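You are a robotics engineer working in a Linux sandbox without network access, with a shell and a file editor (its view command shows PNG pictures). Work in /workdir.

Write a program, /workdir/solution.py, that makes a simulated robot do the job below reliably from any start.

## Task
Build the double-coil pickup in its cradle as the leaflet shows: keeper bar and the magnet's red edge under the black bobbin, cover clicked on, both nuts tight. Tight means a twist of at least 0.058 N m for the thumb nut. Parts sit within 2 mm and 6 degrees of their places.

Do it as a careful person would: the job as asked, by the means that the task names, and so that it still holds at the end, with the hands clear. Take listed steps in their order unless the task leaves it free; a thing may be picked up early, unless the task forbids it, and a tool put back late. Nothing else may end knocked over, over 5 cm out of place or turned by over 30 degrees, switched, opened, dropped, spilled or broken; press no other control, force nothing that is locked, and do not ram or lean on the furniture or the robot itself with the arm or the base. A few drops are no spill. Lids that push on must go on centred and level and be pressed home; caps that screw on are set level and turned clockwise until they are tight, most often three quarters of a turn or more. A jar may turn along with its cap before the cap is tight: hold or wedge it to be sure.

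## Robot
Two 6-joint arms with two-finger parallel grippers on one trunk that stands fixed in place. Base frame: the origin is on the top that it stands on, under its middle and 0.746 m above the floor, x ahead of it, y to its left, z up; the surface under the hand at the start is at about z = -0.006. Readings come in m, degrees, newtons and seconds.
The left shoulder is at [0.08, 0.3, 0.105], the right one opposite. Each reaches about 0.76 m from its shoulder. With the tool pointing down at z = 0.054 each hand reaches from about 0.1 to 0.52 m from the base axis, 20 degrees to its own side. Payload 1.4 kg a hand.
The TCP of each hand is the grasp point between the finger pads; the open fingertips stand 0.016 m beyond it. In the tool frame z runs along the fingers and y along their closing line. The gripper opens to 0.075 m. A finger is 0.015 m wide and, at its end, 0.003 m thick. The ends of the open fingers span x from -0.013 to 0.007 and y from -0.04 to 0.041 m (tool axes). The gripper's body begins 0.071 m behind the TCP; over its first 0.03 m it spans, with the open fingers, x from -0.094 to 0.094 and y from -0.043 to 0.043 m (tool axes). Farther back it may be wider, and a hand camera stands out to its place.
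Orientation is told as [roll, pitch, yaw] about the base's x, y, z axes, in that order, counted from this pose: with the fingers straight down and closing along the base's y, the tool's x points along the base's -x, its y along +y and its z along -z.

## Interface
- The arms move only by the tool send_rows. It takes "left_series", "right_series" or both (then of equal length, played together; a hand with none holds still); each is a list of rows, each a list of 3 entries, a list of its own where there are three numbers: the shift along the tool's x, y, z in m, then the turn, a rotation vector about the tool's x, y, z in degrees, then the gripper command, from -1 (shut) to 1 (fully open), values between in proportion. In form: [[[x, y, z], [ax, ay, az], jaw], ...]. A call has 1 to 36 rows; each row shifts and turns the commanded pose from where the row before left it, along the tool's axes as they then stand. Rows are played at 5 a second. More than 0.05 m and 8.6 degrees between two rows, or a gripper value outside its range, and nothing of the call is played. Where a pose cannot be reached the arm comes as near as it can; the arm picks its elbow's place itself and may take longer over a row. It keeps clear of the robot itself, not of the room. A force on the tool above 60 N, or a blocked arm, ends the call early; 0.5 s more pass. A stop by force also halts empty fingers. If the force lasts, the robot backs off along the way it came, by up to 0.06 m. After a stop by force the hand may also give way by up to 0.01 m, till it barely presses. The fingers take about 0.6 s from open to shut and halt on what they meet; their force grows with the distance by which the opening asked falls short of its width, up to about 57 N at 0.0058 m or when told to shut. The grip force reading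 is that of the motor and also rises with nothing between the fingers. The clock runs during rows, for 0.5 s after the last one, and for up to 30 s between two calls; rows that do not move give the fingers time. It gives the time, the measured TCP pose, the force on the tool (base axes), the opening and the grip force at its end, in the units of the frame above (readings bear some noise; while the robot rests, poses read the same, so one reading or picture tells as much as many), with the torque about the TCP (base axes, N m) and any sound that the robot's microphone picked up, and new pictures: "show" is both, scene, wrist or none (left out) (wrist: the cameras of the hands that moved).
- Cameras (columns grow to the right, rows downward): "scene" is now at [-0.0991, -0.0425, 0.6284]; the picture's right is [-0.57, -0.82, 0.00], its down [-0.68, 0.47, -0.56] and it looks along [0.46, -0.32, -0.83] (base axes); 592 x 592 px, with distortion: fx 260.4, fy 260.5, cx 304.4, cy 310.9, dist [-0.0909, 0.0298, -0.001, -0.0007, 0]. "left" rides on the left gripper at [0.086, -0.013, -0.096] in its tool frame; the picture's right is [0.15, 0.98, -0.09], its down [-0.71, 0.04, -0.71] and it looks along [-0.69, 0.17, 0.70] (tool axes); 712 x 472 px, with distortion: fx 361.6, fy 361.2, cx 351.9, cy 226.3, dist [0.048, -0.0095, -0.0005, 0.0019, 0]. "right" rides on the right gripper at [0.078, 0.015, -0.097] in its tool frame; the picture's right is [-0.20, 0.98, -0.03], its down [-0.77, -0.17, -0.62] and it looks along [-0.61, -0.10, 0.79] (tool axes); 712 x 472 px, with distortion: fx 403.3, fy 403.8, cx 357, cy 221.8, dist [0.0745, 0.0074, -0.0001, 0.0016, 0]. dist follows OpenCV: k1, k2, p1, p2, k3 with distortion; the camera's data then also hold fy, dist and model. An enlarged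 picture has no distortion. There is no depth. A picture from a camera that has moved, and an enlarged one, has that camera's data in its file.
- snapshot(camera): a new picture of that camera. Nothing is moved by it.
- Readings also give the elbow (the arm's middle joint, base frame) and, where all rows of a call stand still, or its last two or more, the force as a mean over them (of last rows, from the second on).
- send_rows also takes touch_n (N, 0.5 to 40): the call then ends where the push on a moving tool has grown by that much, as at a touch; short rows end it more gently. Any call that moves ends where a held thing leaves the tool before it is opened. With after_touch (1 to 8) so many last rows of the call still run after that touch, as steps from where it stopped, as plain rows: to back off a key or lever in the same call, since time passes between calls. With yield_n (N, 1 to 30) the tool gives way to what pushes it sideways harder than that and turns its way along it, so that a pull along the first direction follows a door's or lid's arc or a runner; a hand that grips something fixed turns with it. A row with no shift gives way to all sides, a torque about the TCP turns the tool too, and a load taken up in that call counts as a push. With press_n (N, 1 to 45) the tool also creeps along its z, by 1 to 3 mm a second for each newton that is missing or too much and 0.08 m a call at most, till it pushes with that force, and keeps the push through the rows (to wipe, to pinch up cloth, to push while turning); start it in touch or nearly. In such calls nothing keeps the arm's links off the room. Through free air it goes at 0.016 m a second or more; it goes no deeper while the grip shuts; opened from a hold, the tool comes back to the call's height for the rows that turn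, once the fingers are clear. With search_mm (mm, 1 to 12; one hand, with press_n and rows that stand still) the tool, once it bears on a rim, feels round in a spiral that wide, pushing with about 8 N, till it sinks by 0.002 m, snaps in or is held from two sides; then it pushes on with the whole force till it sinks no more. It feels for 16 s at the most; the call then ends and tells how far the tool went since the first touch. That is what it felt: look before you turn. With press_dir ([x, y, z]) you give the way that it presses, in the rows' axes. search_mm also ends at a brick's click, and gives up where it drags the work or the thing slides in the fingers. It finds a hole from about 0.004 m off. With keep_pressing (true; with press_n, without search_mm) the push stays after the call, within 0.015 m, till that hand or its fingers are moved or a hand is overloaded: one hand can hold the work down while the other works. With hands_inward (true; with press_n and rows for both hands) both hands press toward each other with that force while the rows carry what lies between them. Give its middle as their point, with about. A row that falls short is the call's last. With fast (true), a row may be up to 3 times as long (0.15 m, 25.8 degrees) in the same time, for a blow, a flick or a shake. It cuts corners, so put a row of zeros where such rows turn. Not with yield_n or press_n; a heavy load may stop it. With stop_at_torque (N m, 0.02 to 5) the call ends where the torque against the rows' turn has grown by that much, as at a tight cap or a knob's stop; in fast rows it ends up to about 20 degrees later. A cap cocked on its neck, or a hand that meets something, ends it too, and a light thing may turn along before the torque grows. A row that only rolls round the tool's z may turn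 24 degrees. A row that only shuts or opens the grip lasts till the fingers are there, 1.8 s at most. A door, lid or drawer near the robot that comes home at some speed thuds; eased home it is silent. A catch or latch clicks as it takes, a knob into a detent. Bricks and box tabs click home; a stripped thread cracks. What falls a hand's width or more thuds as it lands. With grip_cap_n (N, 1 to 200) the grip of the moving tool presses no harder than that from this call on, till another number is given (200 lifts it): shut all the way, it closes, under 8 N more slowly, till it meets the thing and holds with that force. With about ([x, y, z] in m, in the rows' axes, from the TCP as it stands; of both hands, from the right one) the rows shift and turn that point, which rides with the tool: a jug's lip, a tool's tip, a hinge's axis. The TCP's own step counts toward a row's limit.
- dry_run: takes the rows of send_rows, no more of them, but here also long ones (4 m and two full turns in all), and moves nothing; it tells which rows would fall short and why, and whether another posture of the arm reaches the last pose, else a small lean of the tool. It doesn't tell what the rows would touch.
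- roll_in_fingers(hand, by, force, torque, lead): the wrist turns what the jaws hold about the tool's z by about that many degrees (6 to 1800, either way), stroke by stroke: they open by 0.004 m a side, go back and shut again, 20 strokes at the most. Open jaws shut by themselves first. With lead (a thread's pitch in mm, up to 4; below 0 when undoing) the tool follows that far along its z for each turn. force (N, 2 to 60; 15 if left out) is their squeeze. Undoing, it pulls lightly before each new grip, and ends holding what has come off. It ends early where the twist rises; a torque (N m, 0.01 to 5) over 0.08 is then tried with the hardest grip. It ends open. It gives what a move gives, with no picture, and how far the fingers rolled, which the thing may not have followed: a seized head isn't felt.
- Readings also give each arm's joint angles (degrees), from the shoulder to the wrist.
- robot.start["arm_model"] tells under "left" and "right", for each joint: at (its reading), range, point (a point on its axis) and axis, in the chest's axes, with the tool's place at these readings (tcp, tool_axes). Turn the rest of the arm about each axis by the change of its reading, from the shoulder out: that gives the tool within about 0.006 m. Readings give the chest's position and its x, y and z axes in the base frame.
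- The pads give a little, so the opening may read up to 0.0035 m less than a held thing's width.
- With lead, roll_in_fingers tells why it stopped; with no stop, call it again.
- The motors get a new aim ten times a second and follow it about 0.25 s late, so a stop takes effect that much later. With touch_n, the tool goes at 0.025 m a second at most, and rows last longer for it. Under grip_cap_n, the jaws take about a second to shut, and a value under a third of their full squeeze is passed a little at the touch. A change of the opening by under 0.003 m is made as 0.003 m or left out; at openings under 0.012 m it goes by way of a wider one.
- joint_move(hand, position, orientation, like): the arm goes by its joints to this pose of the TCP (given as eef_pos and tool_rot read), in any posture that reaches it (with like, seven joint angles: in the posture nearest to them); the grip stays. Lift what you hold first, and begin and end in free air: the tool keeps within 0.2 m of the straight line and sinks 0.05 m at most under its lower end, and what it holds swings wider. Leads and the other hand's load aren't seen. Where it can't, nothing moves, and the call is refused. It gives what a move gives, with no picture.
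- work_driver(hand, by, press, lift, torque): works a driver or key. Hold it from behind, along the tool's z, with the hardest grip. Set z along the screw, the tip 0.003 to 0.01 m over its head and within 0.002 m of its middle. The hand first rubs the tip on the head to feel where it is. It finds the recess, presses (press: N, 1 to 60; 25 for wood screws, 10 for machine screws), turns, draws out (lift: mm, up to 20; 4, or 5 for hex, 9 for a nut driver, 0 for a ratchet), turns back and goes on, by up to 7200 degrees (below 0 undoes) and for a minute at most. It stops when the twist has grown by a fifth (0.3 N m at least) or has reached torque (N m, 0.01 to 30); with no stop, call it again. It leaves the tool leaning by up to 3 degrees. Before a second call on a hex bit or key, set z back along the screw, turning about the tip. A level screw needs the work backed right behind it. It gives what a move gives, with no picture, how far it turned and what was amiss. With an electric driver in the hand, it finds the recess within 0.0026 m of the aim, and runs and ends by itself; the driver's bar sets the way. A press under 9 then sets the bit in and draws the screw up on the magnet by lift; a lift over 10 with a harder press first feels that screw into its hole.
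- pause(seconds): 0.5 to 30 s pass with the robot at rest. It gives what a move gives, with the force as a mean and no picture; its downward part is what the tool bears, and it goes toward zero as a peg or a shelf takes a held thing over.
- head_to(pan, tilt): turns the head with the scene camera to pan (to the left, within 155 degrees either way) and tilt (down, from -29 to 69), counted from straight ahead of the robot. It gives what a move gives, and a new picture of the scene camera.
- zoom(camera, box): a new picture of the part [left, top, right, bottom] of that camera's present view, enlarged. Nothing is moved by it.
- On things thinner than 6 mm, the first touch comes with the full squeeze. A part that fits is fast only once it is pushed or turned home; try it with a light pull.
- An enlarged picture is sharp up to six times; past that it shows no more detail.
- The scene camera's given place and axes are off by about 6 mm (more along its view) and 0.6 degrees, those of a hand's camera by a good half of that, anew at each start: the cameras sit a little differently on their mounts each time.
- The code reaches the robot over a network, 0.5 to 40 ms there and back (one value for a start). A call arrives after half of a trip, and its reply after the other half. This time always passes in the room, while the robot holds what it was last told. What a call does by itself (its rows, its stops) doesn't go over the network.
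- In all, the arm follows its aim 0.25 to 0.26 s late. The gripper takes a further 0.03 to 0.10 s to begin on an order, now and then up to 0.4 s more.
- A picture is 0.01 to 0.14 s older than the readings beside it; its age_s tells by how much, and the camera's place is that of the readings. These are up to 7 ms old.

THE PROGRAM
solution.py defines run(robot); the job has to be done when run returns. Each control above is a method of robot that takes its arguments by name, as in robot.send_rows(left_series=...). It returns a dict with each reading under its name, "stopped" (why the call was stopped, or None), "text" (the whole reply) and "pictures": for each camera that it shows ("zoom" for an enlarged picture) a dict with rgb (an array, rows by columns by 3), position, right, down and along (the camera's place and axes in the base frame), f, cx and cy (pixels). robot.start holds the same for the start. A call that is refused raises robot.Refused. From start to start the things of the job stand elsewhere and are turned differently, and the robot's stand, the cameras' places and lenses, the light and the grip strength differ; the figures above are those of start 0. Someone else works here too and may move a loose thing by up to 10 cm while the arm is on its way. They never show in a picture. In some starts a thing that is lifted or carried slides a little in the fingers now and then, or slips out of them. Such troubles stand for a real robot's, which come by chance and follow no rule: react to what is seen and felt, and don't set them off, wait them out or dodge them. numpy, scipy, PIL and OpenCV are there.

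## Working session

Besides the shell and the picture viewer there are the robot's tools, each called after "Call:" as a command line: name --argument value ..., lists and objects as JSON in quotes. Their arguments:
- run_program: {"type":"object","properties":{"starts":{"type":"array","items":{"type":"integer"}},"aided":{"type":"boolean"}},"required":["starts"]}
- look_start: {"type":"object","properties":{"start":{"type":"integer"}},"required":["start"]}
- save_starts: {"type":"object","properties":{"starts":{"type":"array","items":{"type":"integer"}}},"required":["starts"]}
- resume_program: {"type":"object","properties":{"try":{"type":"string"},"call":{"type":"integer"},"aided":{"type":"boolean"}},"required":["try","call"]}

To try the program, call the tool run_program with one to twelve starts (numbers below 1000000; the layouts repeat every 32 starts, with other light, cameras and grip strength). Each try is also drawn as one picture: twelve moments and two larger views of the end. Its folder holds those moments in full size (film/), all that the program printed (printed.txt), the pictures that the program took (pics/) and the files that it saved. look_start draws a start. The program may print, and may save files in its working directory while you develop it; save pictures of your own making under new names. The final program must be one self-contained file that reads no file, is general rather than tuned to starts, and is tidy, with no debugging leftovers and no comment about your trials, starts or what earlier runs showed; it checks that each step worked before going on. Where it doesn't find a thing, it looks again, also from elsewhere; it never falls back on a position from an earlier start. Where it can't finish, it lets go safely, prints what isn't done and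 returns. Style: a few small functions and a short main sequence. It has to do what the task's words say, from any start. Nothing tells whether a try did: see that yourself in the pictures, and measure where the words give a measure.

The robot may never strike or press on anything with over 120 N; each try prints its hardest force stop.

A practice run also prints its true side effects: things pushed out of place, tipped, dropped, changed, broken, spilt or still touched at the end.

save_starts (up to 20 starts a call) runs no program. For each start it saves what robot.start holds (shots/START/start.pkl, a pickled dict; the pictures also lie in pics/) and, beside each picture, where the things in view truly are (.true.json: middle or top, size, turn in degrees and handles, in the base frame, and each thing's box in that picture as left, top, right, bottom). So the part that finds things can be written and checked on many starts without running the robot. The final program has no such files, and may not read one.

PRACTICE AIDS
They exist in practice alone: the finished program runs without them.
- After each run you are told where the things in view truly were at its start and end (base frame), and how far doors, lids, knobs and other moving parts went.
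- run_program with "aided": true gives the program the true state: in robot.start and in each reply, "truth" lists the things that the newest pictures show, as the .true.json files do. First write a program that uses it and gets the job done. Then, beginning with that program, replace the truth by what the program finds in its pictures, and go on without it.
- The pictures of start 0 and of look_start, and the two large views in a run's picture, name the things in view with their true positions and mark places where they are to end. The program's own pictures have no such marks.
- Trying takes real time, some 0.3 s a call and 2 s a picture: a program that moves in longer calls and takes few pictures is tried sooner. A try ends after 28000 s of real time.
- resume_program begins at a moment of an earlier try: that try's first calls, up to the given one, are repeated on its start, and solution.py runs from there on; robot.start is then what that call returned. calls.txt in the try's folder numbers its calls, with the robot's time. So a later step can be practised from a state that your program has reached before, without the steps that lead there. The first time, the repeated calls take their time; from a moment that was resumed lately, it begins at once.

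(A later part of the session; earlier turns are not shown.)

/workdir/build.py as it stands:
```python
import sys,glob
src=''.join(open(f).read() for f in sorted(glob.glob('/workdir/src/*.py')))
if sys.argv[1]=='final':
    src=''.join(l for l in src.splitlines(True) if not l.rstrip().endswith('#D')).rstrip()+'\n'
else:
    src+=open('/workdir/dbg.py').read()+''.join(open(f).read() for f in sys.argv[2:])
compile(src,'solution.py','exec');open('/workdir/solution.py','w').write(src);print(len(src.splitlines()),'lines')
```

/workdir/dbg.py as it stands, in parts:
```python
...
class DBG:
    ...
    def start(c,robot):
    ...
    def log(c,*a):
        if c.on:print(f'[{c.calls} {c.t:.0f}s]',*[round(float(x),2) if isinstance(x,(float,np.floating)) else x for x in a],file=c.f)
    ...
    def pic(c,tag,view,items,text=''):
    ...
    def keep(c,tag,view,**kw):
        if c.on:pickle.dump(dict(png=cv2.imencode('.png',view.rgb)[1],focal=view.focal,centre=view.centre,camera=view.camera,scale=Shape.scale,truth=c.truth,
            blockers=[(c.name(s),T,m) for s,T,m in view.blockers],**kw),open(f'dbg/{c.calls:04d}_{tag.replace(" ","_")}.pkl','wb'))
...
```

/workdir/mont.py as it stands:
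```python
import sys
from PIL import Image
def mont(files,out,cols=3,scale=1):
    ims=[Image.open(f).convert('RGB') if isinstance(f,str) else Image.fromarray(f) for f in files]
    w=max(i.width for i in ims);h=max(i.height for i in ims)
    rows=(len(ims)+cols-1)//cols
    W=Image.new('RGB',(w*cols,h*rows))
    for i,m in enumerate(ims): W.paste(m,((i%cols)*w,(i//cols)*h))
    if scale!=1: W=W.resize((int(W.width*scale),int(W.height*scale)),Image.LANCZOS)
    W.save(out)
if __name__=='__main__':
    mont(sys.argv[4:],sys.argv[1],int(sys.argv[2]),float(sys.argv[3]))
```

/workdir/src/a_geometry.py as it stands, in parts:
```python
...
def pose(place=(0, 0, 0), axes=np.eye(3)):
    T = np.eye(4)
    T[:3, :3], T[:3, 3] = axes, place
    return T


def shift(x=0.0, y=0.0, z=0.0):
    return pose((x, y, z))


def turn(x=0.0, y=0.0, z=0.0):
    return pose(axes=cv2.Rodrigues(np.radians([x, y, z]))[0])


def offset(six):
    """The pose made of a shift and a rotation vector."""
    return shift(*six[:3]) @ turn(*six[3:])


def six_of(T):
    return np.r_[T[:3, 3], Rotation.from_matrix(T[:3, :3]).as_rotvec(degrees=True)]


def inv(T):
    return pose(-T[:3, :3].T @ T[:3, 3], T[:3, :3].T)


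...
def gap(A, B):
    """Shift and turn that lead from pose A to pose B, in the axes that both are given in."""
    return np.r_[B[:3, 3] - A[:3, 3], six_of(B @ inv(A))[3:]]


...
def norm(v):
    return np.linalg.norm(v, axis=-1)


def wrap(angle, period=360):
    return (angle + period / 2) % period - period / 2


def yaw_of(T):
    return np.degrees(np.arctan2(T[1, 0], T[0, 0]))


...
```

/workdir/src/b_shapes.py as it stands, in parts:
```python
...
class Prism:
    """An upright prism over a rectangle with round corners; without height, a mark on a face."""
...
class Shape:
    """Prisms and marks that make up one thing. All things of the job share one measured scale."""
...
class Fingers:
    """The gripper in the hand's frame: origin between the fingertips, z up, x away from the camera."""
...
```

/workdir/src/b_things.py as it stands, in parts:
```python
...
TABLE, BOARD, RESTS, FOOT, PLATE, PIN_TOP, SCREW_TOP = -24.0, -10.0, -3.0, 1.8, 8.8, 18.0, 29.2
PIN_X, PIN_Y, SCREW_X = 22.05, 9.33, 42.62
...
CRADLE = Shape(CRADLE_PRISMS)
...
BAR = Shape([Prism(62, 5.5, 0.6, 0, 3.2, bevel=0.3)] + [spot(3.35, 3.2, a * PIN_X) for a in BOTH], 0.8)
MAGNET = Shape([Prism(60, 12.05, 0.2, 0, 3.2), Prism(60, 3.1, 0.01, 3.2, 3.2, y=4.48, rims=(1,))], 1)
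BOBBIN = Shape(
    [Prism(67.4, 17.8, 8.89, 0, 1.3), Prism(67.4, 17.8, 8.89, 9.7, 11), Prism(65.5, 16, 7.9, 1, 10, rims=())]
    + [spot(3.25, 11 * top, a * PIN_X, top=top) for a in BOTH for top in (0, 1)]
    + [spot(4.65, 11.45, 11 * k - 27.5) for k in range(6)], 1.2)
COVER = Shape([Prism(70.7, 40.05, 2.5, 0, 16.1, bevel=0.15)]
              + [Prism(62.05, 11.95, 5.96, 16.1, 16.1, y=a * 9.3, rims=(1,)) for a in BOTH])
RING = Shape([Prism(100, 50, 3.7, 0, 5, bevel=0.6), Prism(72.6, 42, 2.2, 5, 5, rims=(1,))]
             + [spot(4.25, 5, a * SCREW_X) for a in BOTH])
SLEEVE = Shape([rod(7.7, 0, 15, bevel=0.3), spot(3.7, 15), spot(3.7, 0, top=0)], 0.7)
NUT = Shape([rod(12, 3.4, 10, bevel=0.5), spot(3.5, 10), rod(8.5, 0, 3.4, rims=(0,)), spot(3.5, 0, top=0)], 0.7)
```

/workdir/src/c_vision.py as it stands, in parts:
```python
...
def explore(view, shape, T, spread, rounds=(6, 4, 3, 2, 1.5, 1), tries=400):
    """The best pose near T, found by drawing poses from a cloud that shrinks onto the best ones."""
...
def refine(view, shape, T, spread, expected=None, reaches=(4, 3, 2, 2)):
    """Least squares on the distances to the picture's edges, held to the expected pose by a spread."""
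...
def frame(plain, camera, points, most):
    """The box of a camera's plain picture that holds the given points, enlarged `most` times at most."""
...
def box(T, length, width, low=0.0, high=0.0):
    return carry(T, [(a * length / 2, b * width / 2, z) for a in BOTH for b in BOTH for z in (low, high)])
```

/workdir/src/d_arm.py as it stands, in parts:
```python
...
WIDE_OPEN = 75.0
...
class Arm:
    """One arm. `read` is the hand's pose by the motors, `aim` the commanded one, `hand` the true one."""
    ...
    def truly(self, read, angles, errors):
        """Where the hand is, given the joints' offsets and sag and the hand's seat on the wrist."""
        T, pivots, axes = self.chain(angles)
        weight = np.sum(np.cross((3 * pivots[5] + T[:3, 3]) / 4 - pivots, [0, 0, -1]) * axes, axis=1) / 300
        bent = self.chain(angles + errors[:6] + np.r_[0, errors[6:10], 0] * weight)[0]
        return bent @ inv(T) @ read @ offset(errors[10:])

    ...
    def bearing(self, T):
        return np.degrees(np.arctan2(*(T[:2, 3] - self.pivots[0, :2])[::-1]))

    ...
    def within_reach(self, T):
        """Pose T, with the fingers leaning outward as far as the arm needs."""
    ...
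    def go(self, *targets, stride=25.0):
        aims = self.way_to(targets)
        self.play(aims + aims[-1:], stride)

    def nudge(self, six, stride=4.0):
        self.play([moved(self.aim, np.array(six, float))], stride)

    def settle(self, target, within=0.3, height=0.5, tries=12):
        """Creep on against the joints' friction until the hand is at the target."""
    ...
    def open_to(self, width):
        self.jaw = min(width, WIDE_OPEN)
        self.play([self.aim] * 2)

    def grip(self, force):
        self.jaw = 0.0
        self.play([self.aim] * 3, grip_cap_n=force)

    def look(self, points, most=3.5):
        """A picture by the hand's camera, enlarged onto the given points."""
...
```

View /workdir/tmp/a.png

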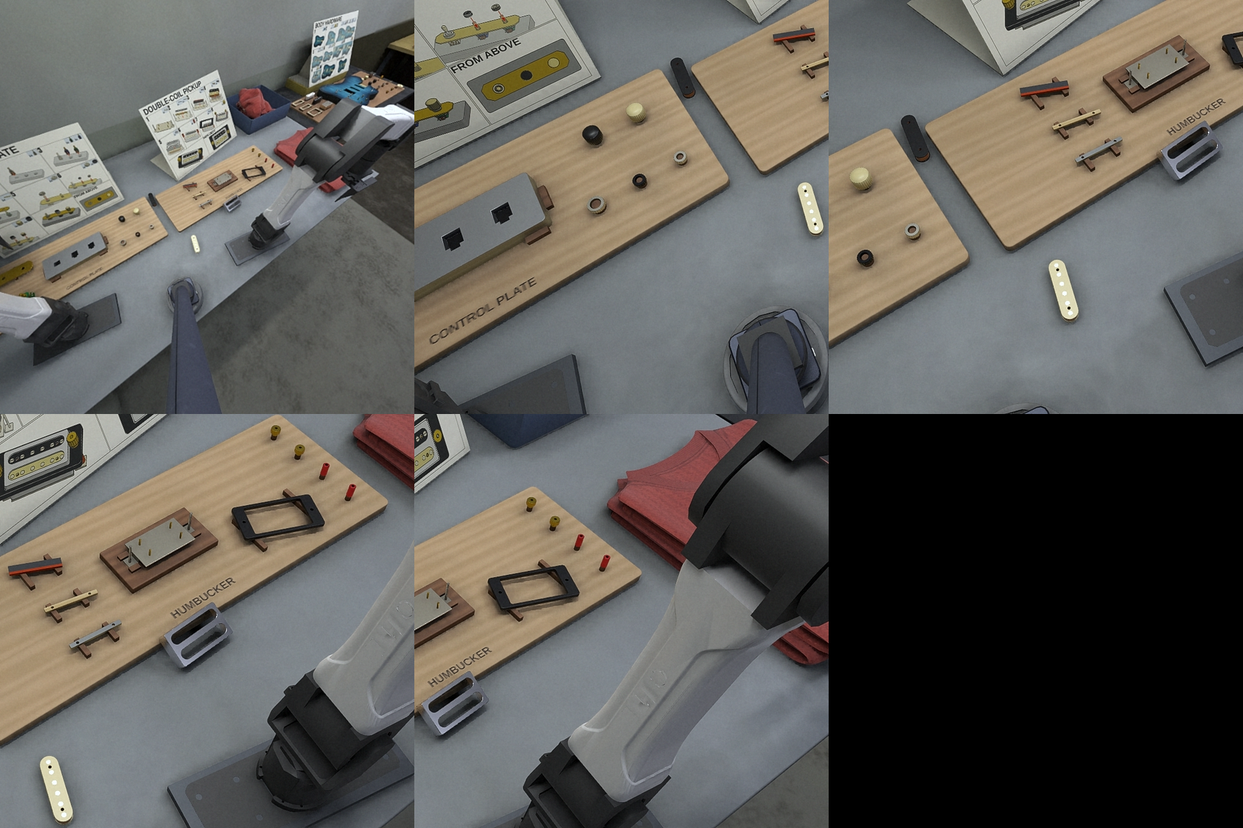

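```bash
cd /workdir && cat >> src/b_things.py <<'EOF'
class Part:
    """A part, how it is held, and its way into the cradle: first touch, release and final heights."""

    def __init__(self, name, shape, size, hold, at, heights):
        self.name, self.shape, self.size, self.hold, self.at = name, shape, np.array(size), hold, at
        self.entry, self.release, self.seat = heights
        self.round = size[0] == size[1]


PARTS = [
    Part("keeper bar", BAR, (62, 5.5, 3.2), -0.5, (0, PIN_Y), (PIN_TOP, 11, PLATE)),
    Part("maple spacer", BAR, (62, 5.5, 3.2), -0.5, (0, -PIN_Y), (PIN_TOP, 11, PLATE)),
    Part("magnet", MAGNET, (60, 12, 3.2), 0.8, (0, 0), (12, 11.4, PLATE)),
    Part("black bobbin", BOBBIN, (67.4, 17.8, 11), 4, (0, PIN_Y), (PIN_TOP, 13, 12)),
    Part("cream bobbin", BOBBIN, (67.4, 17.8, 11), 7.5, (0, -PIN_Y), (PIN_TOP, 16.2, 12)),
    Part("cover", COVER, (70.7, 40, 16.1), 7, (0, 0), (23, 13, PLATE)),
    Part("left sleeve", SLEEVE, (7.7, 7.7, 15), 7, (-SCREW_X, 0), (SCREW_TOP, 20, FOOT)),
    Part("right sleeve", SLEEVE, (7.7, 7.7, 15), 7, (SCREW_X, 0), (SCREW_TOP, 20, FOOT)),
    Part("mounting ring", RING, (100, 50, 5), 0, (0, 0), (SCREW_TOP, 18, 16.8)),
    Part("left nut", NUT, (12, 12, 10), 5, (-SCREW_X, 0), (SCREW_TOP, 27, 21.8)),
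    Part("right nut", NUT, (12, 12, 10), 5, (SCREW_X, 0), (SCREW_TOP, 27, 21.8)),
]


EOF
cat > src/f_job.py <<'EOF'
# ---------------------------------------------------------------- the job

class Job:
    def __init__(self, robot):
        self.robot = robot
        self.right, self.left = Arm(robot, "right"), Arm(robot, "left")
        self.cradle = None
        self.seated = {}

    def spot(self, x=0.0, y=0.0, z=0.0):
        """A pose given at nominal size in the cradle's frame."""
        return self.cradle @ shift(*np.array([x, y, z]) * Shape.scale)

    def travel(self, arm, target, run_in=20.0):
        """Rise, cross over everything, and come in along the fingers."""
        clear = self.spot(z=SCREW_TOP)[2, 3] + 28
        ends = [arm.hand @ shift(z=10), target @ shift(z=run_in)]
        tops = [arm.within_reach(shift(z=max(0.0, clear - T[2, 3])) @ T) for T in ends]
        arm.go(arm.within_reach(ends[0]), *tops, arm.within_reach(ends[1]))
        arm.go(target, stride=8)

    def learn_fingers(self, arm):
        view = arm.look(box(arm.hand, 24, 105, -3, 25))
        view.blockers, fingers = [], Fingers(arm.opening)
        T = explore(view, fingers, arm.hand, [4, 4, 4, 0.01, 0.01, 0.01], (16, 12, 8, 6, 4, 3, 2, 1.5, 1))
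        fit = refine(view, fingers, T, [5, 5, 5, 0.1, 0.1, 0.1])
        DBG.log('fingers', fit.share, six_of(inv(arm.hand) @ fit.T)); DBG.pic('fingers', view, [(fingers, fit.T)])  #D
        arm.camera = inv(fit.T) @ view.camera

    def calibrate(self):
        arm, sights = self.right, []
        side = self.spot(z=PLATE) @ turn(z=180)
        ahead = shift(*side[:3, 3]) @ turn(z=arm.bearing(side))
        stops = [ahead @ shift(z=60), ahead @ turn(z=-70) @ shift(-15, 0, 45), ahead @ shift(50, 0, 70) @ turn(x=18),
                 ahead @ shift(-30, 0, 45) @ turn(x=-15, y=-15), side @ shift(-90, 0, 55), side @ shift(-10, 0, 35)]
        for k, stop in enumerate(stops):
            self.travel(arm, stop) if k == 0 else arm.go(arm.within_reach(stop))
            if k == 0:
                self.learn_fingers(arm)
            self.sight(sights, False)
        arm.open_to(30)
        arm.go(self.spot(z=PLATE + 6) @ turn(z=180), stride=6)
        self.sight(sights, False)
        self.lower(arm, self.spot(z=PLATE - 6) @ turn(z=180))
        self.sight(sights, True)
        arm.camera = turn(*arm.errors[13:]) @ arm.camera
        arm.errors[13:] = 0
        arm.go(arm.hand @ shift(z=30))

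    def sight(self, sights, touching):
        arm = self.right
        view = arm.look(box(self.cradle, 145, 85, -10, 20))
        loose = 1.0 if len(sights) < 3 else 0.5
        T = explore(view, CRADLE, self.cradle, loose * np.array([7, 7, 5, 2, 2, 3]), (16, 12, 8, 8, 6, 4, 3, 2, 1.5, 1))
        fit = refine(view, CRADLE, T, [10] * 6)
        DBG.pic('sight', view, [(CRADLE, fit.T)], '%.2f' % fit.share); DBG.keep('sight', view, guess=self.cradle)  #D
        seen = inv(view.camera) @ fit.T
        sights.append((arm.read, arm.angles, pose(seen[:3, 3] / Shape.scale, seen[:3, :3]), touching))
        doubt = np.r_[0.01, 2, 2, 2, 2, 3, 0.5, 0.5, 2, 1.5, 1, 1, 1, 0.25, 0.25, 0.25]

        def misfit(x):
            cradle, rows = self.cradle @ shift(*x[16:19]) @ turn(z=x[19]), [x[:16] / doubt, [(x[20] - 1) / 0.03]]
            for read, angles, seen, touch in sights:
                in_hand = arm.camera @ pose(seen[:3, 3] * x[20], seen[:3, :3])
                rows.append(gap(cradle, arm.truly(read, angles, x[:16]) @ in_hand) / [0.5, 0.5, 0.3, 0.15, 0.15, 0.2])
                rows.append([touch * (inv(in_hand)[2, 3] - PLATE * x[20]) / 0.1])
            return np.concatenate(rows)

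        result = least_squares(misfit, np.r_[arm.errors, 0, 0, 0, 0, Shape.scale], x_scale="jac", max_nfev=12)
        x = result.x
        arm.errors, Shape.scale = x[:16], x[20]
        self.cradle = self.cradle @ shift(*x[16:19]) @ turn(z=x[19])
        DBG.log('sight', fit.share, 'cost', result.cost, 'scale %.4f' % x[20], six_of(self.cradle), x[:16] if touching else '')  #D

    def lower(self, arm, target, push=2.5, step=1.0):
        """Sink to the target in small steps, steering sideways. False if something holds the hand up."""
        line = np.zeros(6)
        wound, most = 0.0, push + 3
        while True:
            miss = gap(arm.hand, target)
            if miss[2] > -0.3:
                return True
            before = arm.read[2, 3]
            line = np.r_[np.clip(0.7 * miss[:2], -0.6, 0.6), -min(step, 0.3 - miss[2]), np.clip(0.5 * miss[3:], -0.2, 0.2)]
            arm.nudge(line)
            sunk = before - arm.read[2, 3]
            wound = max(0.0, wound - line[2] - sunk)
            if sunk > 0.6 * step:
                wound, most = 0.0, push
            if wound > most:
                return False

    def measure(self, arm, part, guess, spread):
        view = arm.look(box(guess, *part.size[:2] + 8 * spread[0], 0, part.size[2]), 5)
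        T = explore(view, part.shape, guess, spread, (12, 8, 6, 4, 3, 2, 1.5, 1))
        fit = refine(view, part.shape, T, spread, guess)
        DBG.log('measure', part.name, fit.share, six_of(inv(guess) @ fit.T), 'z', (inv(self.cradle) @ fit.T)[2, 3] / Shape.scale); DBG.pic('measure', view, [(part.shape, fit.T)], '%.2f' % fit.share); DBG.keep('measure', view, guess=guess, part=part.name, fit=fit.T)  #D
        return fit.T

    def pick(self, part, guess):
        arm = self.right
        if part.round:
            guess = shift(*guess[:3, 3]) @ turn(z=yaw_of(self.cradle) + 180 * (arm.bearing(guess) > 0))
        elif part.name != "magnet" and abs(wrap(yaw_of(guess) - arm.bearing(guess))) > 90:
            guess = guess @ turn(z=180)
        grasp = shift(z=part.hold * Shape.scale)
        arm.trim = np.zeros(6)
        arm.jaw = WIDE_OPEN
        self.travel(arm, guess @ shift(z=25) @ grasp)
        T = self.measure(arm, part, guess, np.array([4, 4, 2, 0.4, 0.4, 3]))
        arm.jaw = min(WIDE_OPEN, part.size[1] + 30)
        arm.go(T @ shift(z=8) @ grasp, stride=6)
        T = self.measure(arm, part, T, np.array([1.5, 1.5, 1.5, 0.3, 0.3, 1]))
        arm.jaw = min(WIDE_OPEN, part.size[1] + 10)
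        arm.go(T @ shift(z=1) @ grasp, stride=4)
        arm.settle(T @ grasp, 0.5, 0.3)
        arm.grip(25)
        DBG.log('gripped', arm.opening, part.size[1] * Shape.scale, six_of(inv(arm.hand) @ T))  #D
        return inv(arm.hand) @ T

    def watch(self, part, held):
        """One picture tells where the hand is over the cradle, and how the part sits in the fingers."""
        arm = self.right
        view = arm.look(np.vstack([box(self.spot(), 130, 72), box(arm.hand @ held, *part.size[:2] + 4, 0, part.size[2])]))
        six = six_of(held)
        clamped = arm.hand @ offset(six * [1, 0, 1, 0, 1, 0])
        spread = np.array([1, 0.3, 0.7, 0.5, 1, 0.5])
        own = refine(view, part.shape, explore(view, part.shape, clamped, spread, (4, 3, 2, 1.5, 1)), spread / 2, clamped)
        held = inv(arm.hand) @ own.T
        DBG.keep('watch', view, part=part.name, hand=arm.hand, clamped=clamped, cradle=self.cradle, seated={p.name: T for p, T in self.seated.items()})  #D
        view.blockers += [(part.shape, own.T, 0.8)] + [(p.shape, T, 0.8) for p, T in self.seated.items()]
        spread = np.array([1.2, 1.2, 0.6, 0.2, 0.2, 0.4])
        fit = refine(view, CRADLE, explore(view, CRADLE, self.cradle, spread, (4, 3, 2, 1.5, 1)), spread / 2, self.cradle)
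        arm.trim = gap(arm.truly(arm.read, arm.angles, arm.errors), self.cradle @ inv(fit.T) @ arm.hand)
        DBG.log('watch', own.share, 'held', six_of(held), fit.share, fit.count, 'trim', arm.trim, 'off', six_of(inv(self.spot(*part.at) @ turn(z=180)) @ arm.hand @ held)); DBG.pic('watch', view, [(part.shape, own.T), (CRADLE, fit.T)])  #D
        return held

    def insert(self, part, held):
        arm = self.right
        place = lambda z: self.spot(*part.at, z) @ turn(z=180) @ inv(held)
        self.travel(arm, place(part.entry + 5))
        for k in range(4):
            held = self.watch(part, held)
            miss = gap(arm.hand, place(part.entry + 1.5))
            if norm(miss[:2]) < 0.3 and abs(miss[2]) < 1:
                break
            arm.settle(place(part.entry + 1.5), 0.25, 0.7)
        sunk = self.lower(arm, place(part.release))
        DBG.log('SUNK', part.name, sunk)  #D
        held = self.watch(part, held)
        return held

    def release(self, part):
        arm = self.right
        arm.open_to(arm.opening + 8)
        arm.go(arm.hand @ shift(z=25), stride=8)
        arm.open_to(WIDE_OPEN)
        self.seated[part] = self.measure(arm, part, self.spot(*part.at, part.seat), np.array([1, 1, 1, 1, 1, 1]))


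EOF
cat > e.py <<'EOF'
NAMES={'keeper bar':'steel keeper bar','magnet':'bar magnet','cover':'pickup cover','left sleeve':'height sleeve','right sleeve':'height sleeve','left nut':'thumb nut','right nut':'thumb nut'}
def run(robot):
    robot=DBG.start(robot);job=Job(robot);a=job.right
    def at(arm,az,r,z): return shift(*arm.pivots[0,:2])@turn(z=az)@shift(r,0,z)
    a.go(at(a,-100,280,110));robot.head_to(pan=-25,tilt=58);truth=dict(DBG.truth)
    a.go(at(a,10,280,120));robot.snapshot(camera='right');truth={**DBG.truth,**truth}
    def tp(t): return shift(t['centre'][0]*1000,t['centre'][1]*1000,t['foot_top_z'][0]*1000)@turn(z=t['yaw'])
    C=job.cradle=tp(truth['pickup base plate'][0])
    job.calibrate()
    for p in PARTS[:10]:
        t=truth[NAMES.get(p.name,p.name)][-1 if 'right' in p.name else 0]
        g=job.cradle@inv(C)@tp(t)
        if p.name=='magnet': p.shape=Shape([Prism(60,12.05,.2,0,3.2)],1);globals()['M2']=p.shape;p.name='mag'
        held=job.pick(p,g);job.insert(p,held)
        pickle.dump(dict(cradle=job.cradle,scale=Shape.scale,errors=a.errors,trim=a.trim,camera=a.camera,aim=a.aim),open('state%d.pkl'%DBG.calls,'wb'))
        if 'nut' not in p.name: job.release(p)
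EOF
python3 build.py dev e.py; cat > L <<'EOF'
#!/bin/bash
# L start [grep pattern] : newest log of that start
R=$(ls -d /workdir/runs/*_start$1 | tail -1); grep -E "${2:-.}" $R/log.txt | sed 's/  */ /g; s/\[ /[/g; s/ \]/]/g' | cut -c1-${3:-220}
EOF
chmod +x L
```

```text
777 lines
```

Call:
run_program --starts '[23]' --aided true

```text
start 23: the program crashed; ended at 154 s after 159 calls; force stops 0; side effects: the hand isn't clear of hb magnet; picture: runs/010_start23/film.png
truly, at the start (base frame, m): maple spacer middle [0.225, -0.188, 0.015], turned -85.0 degrees; steel keeper bar middle [0.278, -0.199, 0.015], turned 77.0 degrees; bar magnet middle [0.333, -0.207, 0.015], turned 83.0 degrees; black bobbin middle [0.205, -0.071, 0.013], turned -137.0 degrees; cream bobbin middle [0.352, -0.102, 0.013], turned 48.0 degrees; mounting ring middle [0.198, -0.462, 0.016], turned -87.0 degrees; pickup cover middle [0.31, -0.385, 0.015], turned 59.0 degrees; alloy jig middle [0.352, 0.257, 0.017], turned -99.0 degrees; control plate work board middle [0.352, 0.257, 0.007], turned -99.0 degrees; double-coil pickup leaflet middle [0.532, -0.335, 0.125], turned -90.0 degrees; green tone pot middle [0.321, 0.409, 0.03], turned -99.0 degrees; pickup base plate middle [0.26, -0.325, 0.031], turned -99.0 degrees; humbucker work board middle [0.26, -0.325, 0.008], turned -99.0 degrees; brass control plate middle [0.435, 0.451, 0.016], turned -99.0 degrees; blue volume pot middle [0.329, 0.462, 0.03], turned -99.0 degrees; control plate leaflet middle [0.603, 0.218, 0.125], turned -99.0 degrees
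truly, at the end (base frame, m): maple spacer middle [0.257, -0.324, 0.027], turned -100.0 degrees; steel keeper bar middle [0.269, -0.327, 0.027], turned 81.0 degrees; bar magnet middle [0.335, -0.207, 0.015], turned 82.0 degrees; black bobbin middle [0.205, -0.071, 0.013], turned -137.0 degrees; cream bobbin middle [0.352, -0.102, 0.013], turned 48.0 degrees; mounting ring middle [0.198, -0.462, 0.016], turned -87.0 degrees; pickup cover middle [0.31, -0.385, 0.015], turned 59.0 degrees; alloy jig middle [0.352, 0.257, 0.017], turned -99.0 degrees; control plate work board middle [0.352, 0.257, 0.007], turned -99.0 degrees; pickup base plate middle [0.26, -0.325, 0.031], turned -99.0 degrees; humbucker work board middle [0.26, -0.325, 0.008], turned -99.0 degrees; green tone pot middle [0.321, 0.409, 0.03], turned -99.0 degrees; brass control plate middle [0.435, 0.451, 0.016], turned -99.0 degrees; blue volume pot middle [0.329, 0.462, 0.03], turned -99.0 degrees; control plate leaflet middle [0.603, 0.218, 0.125], turned -99.0 degrees; cream dome knob middle [0.357, 0.021, 0.024], turned -99.0 degrees
Traceback (most recent call last):
  File "solution.py", line 775, in run
    held=job.pick(p,g);job.insert(p,held)
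  File "solution.py", line 671, in pick
    arm.grip(25)
    ~~~~~~~~^^^^
  File "solution.py", line 543, in grip
    self.play([self.aim] * 3, grip_cap_n=force)
    ~~~~~~~~~^^^^^^^^^^^^^^^^^^^^^^^^^^^^^^^^^^
  File "solution.py", line 501, in play
    raise Trouble(self.reply["stopped"])
<run_path>.Trouble: stopped in row 2 (right hand): the held thing left the tool; the commanded pose is now the measured one
```

```bash
cd /workdir && ./L 23 | head -70
```

```text
[5 18s] TEXT snapshot taken
[8 22s] fingers 0.83 [5.18 -2.53 0.45 -0.07 -0.02 0.04]
[9 22s] sight 0.9 cost 0.03 scale 1.0000 [257.51 -326.38 14.01 -0. -0. -95.87] 
[11 25s] sight 0.89 cost 2.72 scale 1.0050 [259.15 -323.67 14.72 -0. -0. -98.26] 
[13 29s] sight 0.92 cost 4.58 scale 0.9930 [258.68 -322.91 15.19 -0. -0. -99.65] 
[15 31s] sight 0.88 cost 5.43 scale 0.9972 [257.57 -323.15 14.45 -0. -0. -99.12] 
[17 36s] sight 0.9 cost 6.34 scale 1.0003 [257.23 -323.46 14.92 -0. -0. -98.89] 
[19 38s] sight 0.88 cost 10.21 scale 1.0017 [256.83 -323.45 11.38 -0. -0. -98.93] 
[22 42s] sight 0.86 cost 12.7 scale 1.0022 [256.89 -323.63 13.12 -0. -0. -98.91] 
[31 48s] sight 0.84 cost 19.82 scale 0.9898 [255.57 -324.05 12.17 -0. -0. -98.71] [-0. -1.13 1.61 -0.74 0.48 2.83 0.7 0.11 1.32 -0.69 1.69 -0.22 0.15 0.2 0.55 -0.03]
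[35 53s] measure keeper bar 0.8 [0.64 -0.58 1.3 -0.1 -0.15 -0.03] z -1.72
[37 54s] measure keeper bar 0.85 [-0.73 0.41 -0.29 -0.07 -0.03 -0.07] z -2.02
[50 64s] unsettled [-0.34 0.13 0.86 -0.05 -0.19 -0.07]
[51 66s] gripped 4.4 5.44 [-0.05 0.58 1.16 0.01 -0.08 0.13]
[54 70s] watch 0.88 held [0.01 0.06 1.09 0.04 -0.1 -0.02] 0.81 487 trim [-0.04 0.46 0.27 -0.11 -0.05 -0.02] off [0.07 -2.26 26.64 -0.46 0.32 -0.27]
[66 79s] unsettled [0.24 -0.36 -0.51 0.15 0.14 -0.13]
[67 79s] watch 0.89 held [0.04 0.09 0.98 0.04 -0.08 0.03] 0.78 470 trim [0.19 0.42 0.22 -0.13 0.1 0.13] off [-0.05 -0.4 19.64 -0.12 0.2 0.03]
[68 80s] settled 1 [-0.13 -0.2 -0.06 0.09 -0.11 -0.23]
[69 80s] watch 0.88 held [0.1 0.09 0.89 0.04 -0.06 0.03] 0.82 469 trim [0.5 0.1 0.18 -0.2 0.16 -0.] off [0.01 -0.46 19.23 0.14 0.2 0.1]
[81 89s] unsettled [0.25 -0.16 -0.28 -0.1 0.15 -0.29]
[82 89s] watch 0.89 held [0.16 0.07 0.84 0.04 -0.05 -0.02] 0.85 464 trim [0.43 -0. 0.5 -0.24 0.22 0.04] off [0.5 1.23 18.61 0.51 0.07 0.08]
[84 90s] settled 2 [0.1 -0.19 0.3 -0.08 -0.3 0.02]
[96 99s] SUNK keeper bar True
[97 99s] watch 0.69 held [0.19 0.01 0.8 0.02 -0.04 0.03] 0.83 501 trim [0.57 -0.36 0.4 -0.27 0.29 -0.01] off [-0.32 -0.34 10.44 0.15 0.11 -0.01]
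[101 103s] measure keeper bar 0.89 [0.68 0.88 0.05 -1.57 0.25 0.08] z 8.85
[104 107s] measure maple spacer 0.76 [-0.39 -0.19 1.73 -0.03 -0.16 -0.47] z -1.28
[106 109s] measure maple spacer 0.84 [-0.83 -0.26 -0.2 -0.11 -0.17 -0.32] z -1.48
[111 113s] settled 4 [0.08 -0.22 -0.13 -0.03 0.05 -0.07]
[112 114s] gripped 4.4 5.44 [-0.7 -0. 0.47 0.05 0.03 -0.17]
[115 119s] watch 0.88 held [0.19 0.2 0.46 -0.07 0.02 -0.24] 0.87 438 trim [0.48 -0.2 0.75 -0.03 -0.01 0.02] off [0.9 -2.03 26.17 -0.48 0.47 0.25]
[127 128s] unsettled [0.31 0.28 -0.26 -0.11 -0.03 0.05]
[128 128s] watch 0.95 held [0.33 0.15 0.31 -0.07 -0.18 -0.22] 0.73 451 trim [0.02 -1.26 1.03 -0.09 0.02 0.08] off [-0.49 0.23 19.57 0.06 -0.15 0.23]
[134 132s] settled 6 [-0.11 0.11 -0.18 -0.04 0.05 -0.23]
[135 132s] watch 0.92 held [0.43 0.14 0.19 -0.06 -0.36 -0.23] 0.76 444 trim [0.11 -1.13 1.3 -0.16 0.03 0.08] off [0.15 -0.2 19.63 -0.03 -0.16 0.22]
[141 136s] SUNK maple spacer False
[142 136s] watch 0.9 held [0.54 0.12 0.11 -0.06 -0.54 -0.23] 0.77 444 trim [0.18 -0.7 0.89 -0.13 0.15 0.03] off [0.6 -0.7 18.73 -0.13 -0.16 -0.13]
[146 141s] measure maple spacer 0.3 [-0.92 1.03 0.42 -0.1 -0.23 -0.46] z 9.22
[149 145s] measure mag 0.77 [-0.66 -0.68 0.92 -0.22 -0.19 -0.3] z -2.1
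[151 147s] measure mag 0.85 [0.36 -0.14 -0.04 -0.11 -0.27 0.08] z -2.14
[158 153s] settled 6 [0.28 0.16 -0.01 0. -0.19 0.21]
[159 154s] TEXT send_rows stopped in row 2 (right hand): the held thing left the tool; the commanded pose is now the measured one
```

```bash
cd /workdir && wc -l src/*.py e.py dbg.py dev.py build.py && cat src/a_geometry.py src/b_shapes.py
```

```text
   71 src/a_geometry.py
  117 src/b_shapes.py
   54 src/b_things.py
  147 src/c_vision.py
  165 src/d_arm.py
  160 src/f_job.py
   16 e.py
   47 dbg.py
   56 dev.py
    7 build.py
  840 total
"""Builds the double-coil pickup in its cradle. Lengths are in mm, angles in degrees.

Every thing is known by a model of its edges. Fitting the models to the pictures tells where the
parts lie, how they sit in the fingers and where the hand truly is over the cradle.
"""
import cv2
import numpy as np
from scipy.optimize import least_squares
from scipy.spatial import ConvexHull
from scipy.spatial.transform import Rotation


# ---------------------------------------------------------------- poses

def pose(place=(0, 0, 0), axes=np.eye(3)):
    T = np.eye(4)
    T[:3, :3], T[:3, 3] = axes, place
    return T


def shift(x=0.0, y=0.0, z=0.0):
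    return pose((x, y, z))


def turn(x=0.0, y=0.0, z=0.0):
    return pose(axes=cv2.Rodrigues(np.radians([x, y, z]))[0])


def offset(six):
    """The pose made of a shift and a rotation vector."""
    return shift(*six[:3]) @ turn(*six[3:])


def six_of(T):
    return np.r_[T[:3, 3], Rotation.from_matrix(T[:3, :3]).as_rotvec(degrees=True)]


def inv(T):
    return pose(-T[:3, :3].T @ T[:3, 3], T[:3, :3].T)


def carry(T, points):
    return np.asarray(points) @ T[:3, :3].T + T[:3, 3]


def gap(A, B):
    """Shift and turn that lead from pose A to pose B, in the axes that both are given in."""
    return np.r_[B[:3, 3] - A[:3, 3], six_of(B @ inv(A))[3:]]


def moved(T, six):
    """Pose T shifted, and turned about its own origin, in the axes that it is given in."""
    return pose(T[:3, 3] + six[:3], turn(*six[3:])[:3, :3] @ T[:3, :3])


def norm(v):
    return np.linalg.norm(v, axis=-1)


def wrap(angle, period=360):
    return (angle + period / 2) % period - period / 2


def yaw_of(T):
    return np.degrees(np.arctan2(T[1, 0], T[0, 0]))


def tilt_of(T):
    return np.degrees(np.arccos(np.clip(T[2, 2], -1, 1)))


# ---------------------------------------------------------------- edge models

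class Prism:
    """An upright prism over a rectangle with round corners; without height, a mark on a face."""

    def __init__(self, length, width, radius, low, high, x=0.0, y=0.0, rims=(0, 1), bevel=0.0):
        self.low, self.high, self.rims, self.bevel = low, high, rims, bevel
        self.middle, self.radius = np.array([x, y]), radius
        self.core = np.array([length / 2 - radius, width / 2 - radius])
        angles = np.radians(np.add.outer([0, 90, 180, 270], np.linspace(0.01, 89.99, 9))).ravel()
        self.outward = np.c_[np.cos(angles), np.sin(angles)]
        self.outline = self.middle + np.sign(self.outward) * self.core + radius * self.outward

    def rim(self, top, spacing):
        """Rows of point, direction, the two adjoining faces' normals and the bevel along one rim."""
        loop = np.vstack([self.outline, self.outline[:1]])
        normals = np.vstack([self.outward, self.outward[:1]])
        run = np.r_[0, np.cumsum(norm(np.diff(loop, axis=0)))]
        count = max(10, int(run[-1] / spacing))
        at = (np.arange(count) + 0.5) * run[-1] / count
        x, y, nx, ny = (np.interp(at, run, column) for column in np.c_[loop, normals].T)
        zero, z, up = 0 * x, self.high if top else self.low, 1 if top else -1
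        side = float(self.high > self.low)
        return np.c_[x, y, zero + z, -ny, nx, zero, zero, zero, zero + up, nx * side, ny * side, zero,
                     zero + self.bevel]

    def flanks(self, eye, spacing):
        """Rows of point and direction along the two upright lines that bound it for an eye."""
        toward, rays = self.middle - eye[:2], self.outline - eye[:2]
        bearing = np.arctan2(rays @ [-toward[1], toward[0]], rays @ toward)
        count = int((self.high - self.low) / spacing) if np.ptp(bearing) < 3 else 0
        heights = self.low + (np.arange(count) + 0.5) * (self.high - self.low) / max(count, 1)
        ends = self.outline[[bearing.argmin(), bearing.argmax()]]
        return np.array([[*xy, z, 0, 0, 1] for xy in ends for z in heights]).reshape(-1, 6)

    def planes(self):
        angles = np.radians(np.arange(0, 360, 22.5 if self.radius > 1 else 90))
        n = np.c_[np.cos(angles), np.sin(angles)]
        sides = np.c_[n, 0 * angles, n @ self.middle + np.abs(n) @ self.core + self.radius]
        return np.vstack([sides, [0, 0, 1, self.high], [0, 0, -1, -self.low]])


def rod(diameter, low, high, x=0.0, y=0.0, **details):
    return Prism(diameter, diameter, diameter / 2, low, high, x, y, **details)


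def spot(diameter, z, x=0.0, y=0.0, top=1):
    return rod(diameter, z, z, x, y, rims=(top,))


def hidden_by(planes, points, eye, margin):
    """Which points a convex body, grown by a margin, hides from an eye."""
    outside = points @ planes[:, :3].T - planes[:, 3] - margin
    rate = (eye - points) @ planes[:, :3].T + 1e-12
    cross = -outside / rate
    enter = np.where(rate < 0, cross, 0).max(axis=1)
    leave = np.where(rate > 0, cross, 1).min(axis=1)
    return np.maximum(enter, 0) < np.minimum(leave, 1)


class Shape:
    """Prisms and marks that make up one thing. All things of the job share one measured scale."""

    scale = 1.0

    def __init__(self, prisms, spacing=1.5):
        self.spacing = spacing
        self.solids = [p for p in prisms if p.high > p.low]
        self.bodies = [p.planes() for p in self.solids]
        self.rims = np.vstack([p.rim(top, spacing) for p in prisms for top in p.rims])

    def hides(self, points, eye, margin):
        return np.any([hidden_by(body, points / self.scale, eye / self.scale, margin) for body in self.bodies], axis=0)

    def edges(self, eye):
        """Points and directions of the edges that an eye sees, all in the thing's own frame."""
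        rays = eye / self.scale - self.rims[:, :3]
        face, side, bevel = self.rims[:, 6:9], self.rims[:, 9:12], self.rims[:, 12:]
        on_face, on_side = (np.sum(rays * n, 1, keepdims=True) for n in (face, side))
        crest = np.where((on_face > 0) & (on_side > 0), face + side, np.abs(on_side) * face + np.abs(on_face) * side)
        inset = bevel * (crest / (norm(crest)[:, None] + 1e-9) - face - side)
        rims = np.c_[self.rims[:, :6], inset][np.maximum(on_face, on_side)[:, 0] > 0]
        flanks = np.vstack([p.flanks(eye / self.scale, self.spacing * 0.6) for p in self.solids])
        rows = np.vstack([rims, np.c_[flanks, 0 * flanks[:, :3]]])
        rows = rows[~self.hides(rows[:, :3] * self.scale, eye, -0.25)]
        return (rows[:, :3] + rows[:, 6:]) * self.scale, rows[:, 3:6]


class Fingers:
    """The gripper in the hand's frame: origin between the fingertips, z up, x away from the camera."""

    SECTIONS = ((0, -6, 6, 2.8), (25, -6, 25, 7.2), (48, -6, 44, 16.5), (75, -8, 85, 28))

    def __init__(self, opening):
        self.half = opening / 2
        rings = np.array([[(x, self.half + y, z) for x in (front, back) for y in (0, thickness)]
                          for z, front, back, thickness in self.SECTIONS])
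        chunks = [rings[i:i + 2].reshape(-1, 3) * [1, side, 1] for side in (-1, 1) for i in range(3)]
        chunks.append(np.array([(x, y, z) for x in (-12, 95) for y in (-50, 50) for z in (87, 130)]))
        self.corners = np.vstack(chunks)
        self.bodies = [ConvexHull(chunk).equations * [1, 1, 1, -1] for chunk in chunks]

    def hides(self, points, eye, margin):
        return np.any([hidden_by(body, points, eye, margin) for body in self.bodies], axis=0)

    def edges(self, eye):
        outer = [((-6, 3.18, 2), (-6, 6.76, 22), 20), ((-6, 7.35, 26), (-6, 12.24, 38), 10),
                 ((-6, 0.6, 0), (-6, 2.2, 0), 5)]
        inner = [((-4, 0, 0), (3, 0, 0), 8), ((7.33, 0, 2), (22.8, 0, 22), 20)]
        rows = []
        for side in (-1, 1):
            for a, b, count in outer + (inner if side * eye[1] < self.half - 2 else []):
                a, b = (np.array([a, b]) + [0, self.half - 0.06, 0]) * [1, side, 1]
                rows.append(np.c_[np.linspace(a, b, count), np.tile((b - a) / norm(b - a), (count, 1))])
        return np.hsplit(np.vstack(rows), 2)
```

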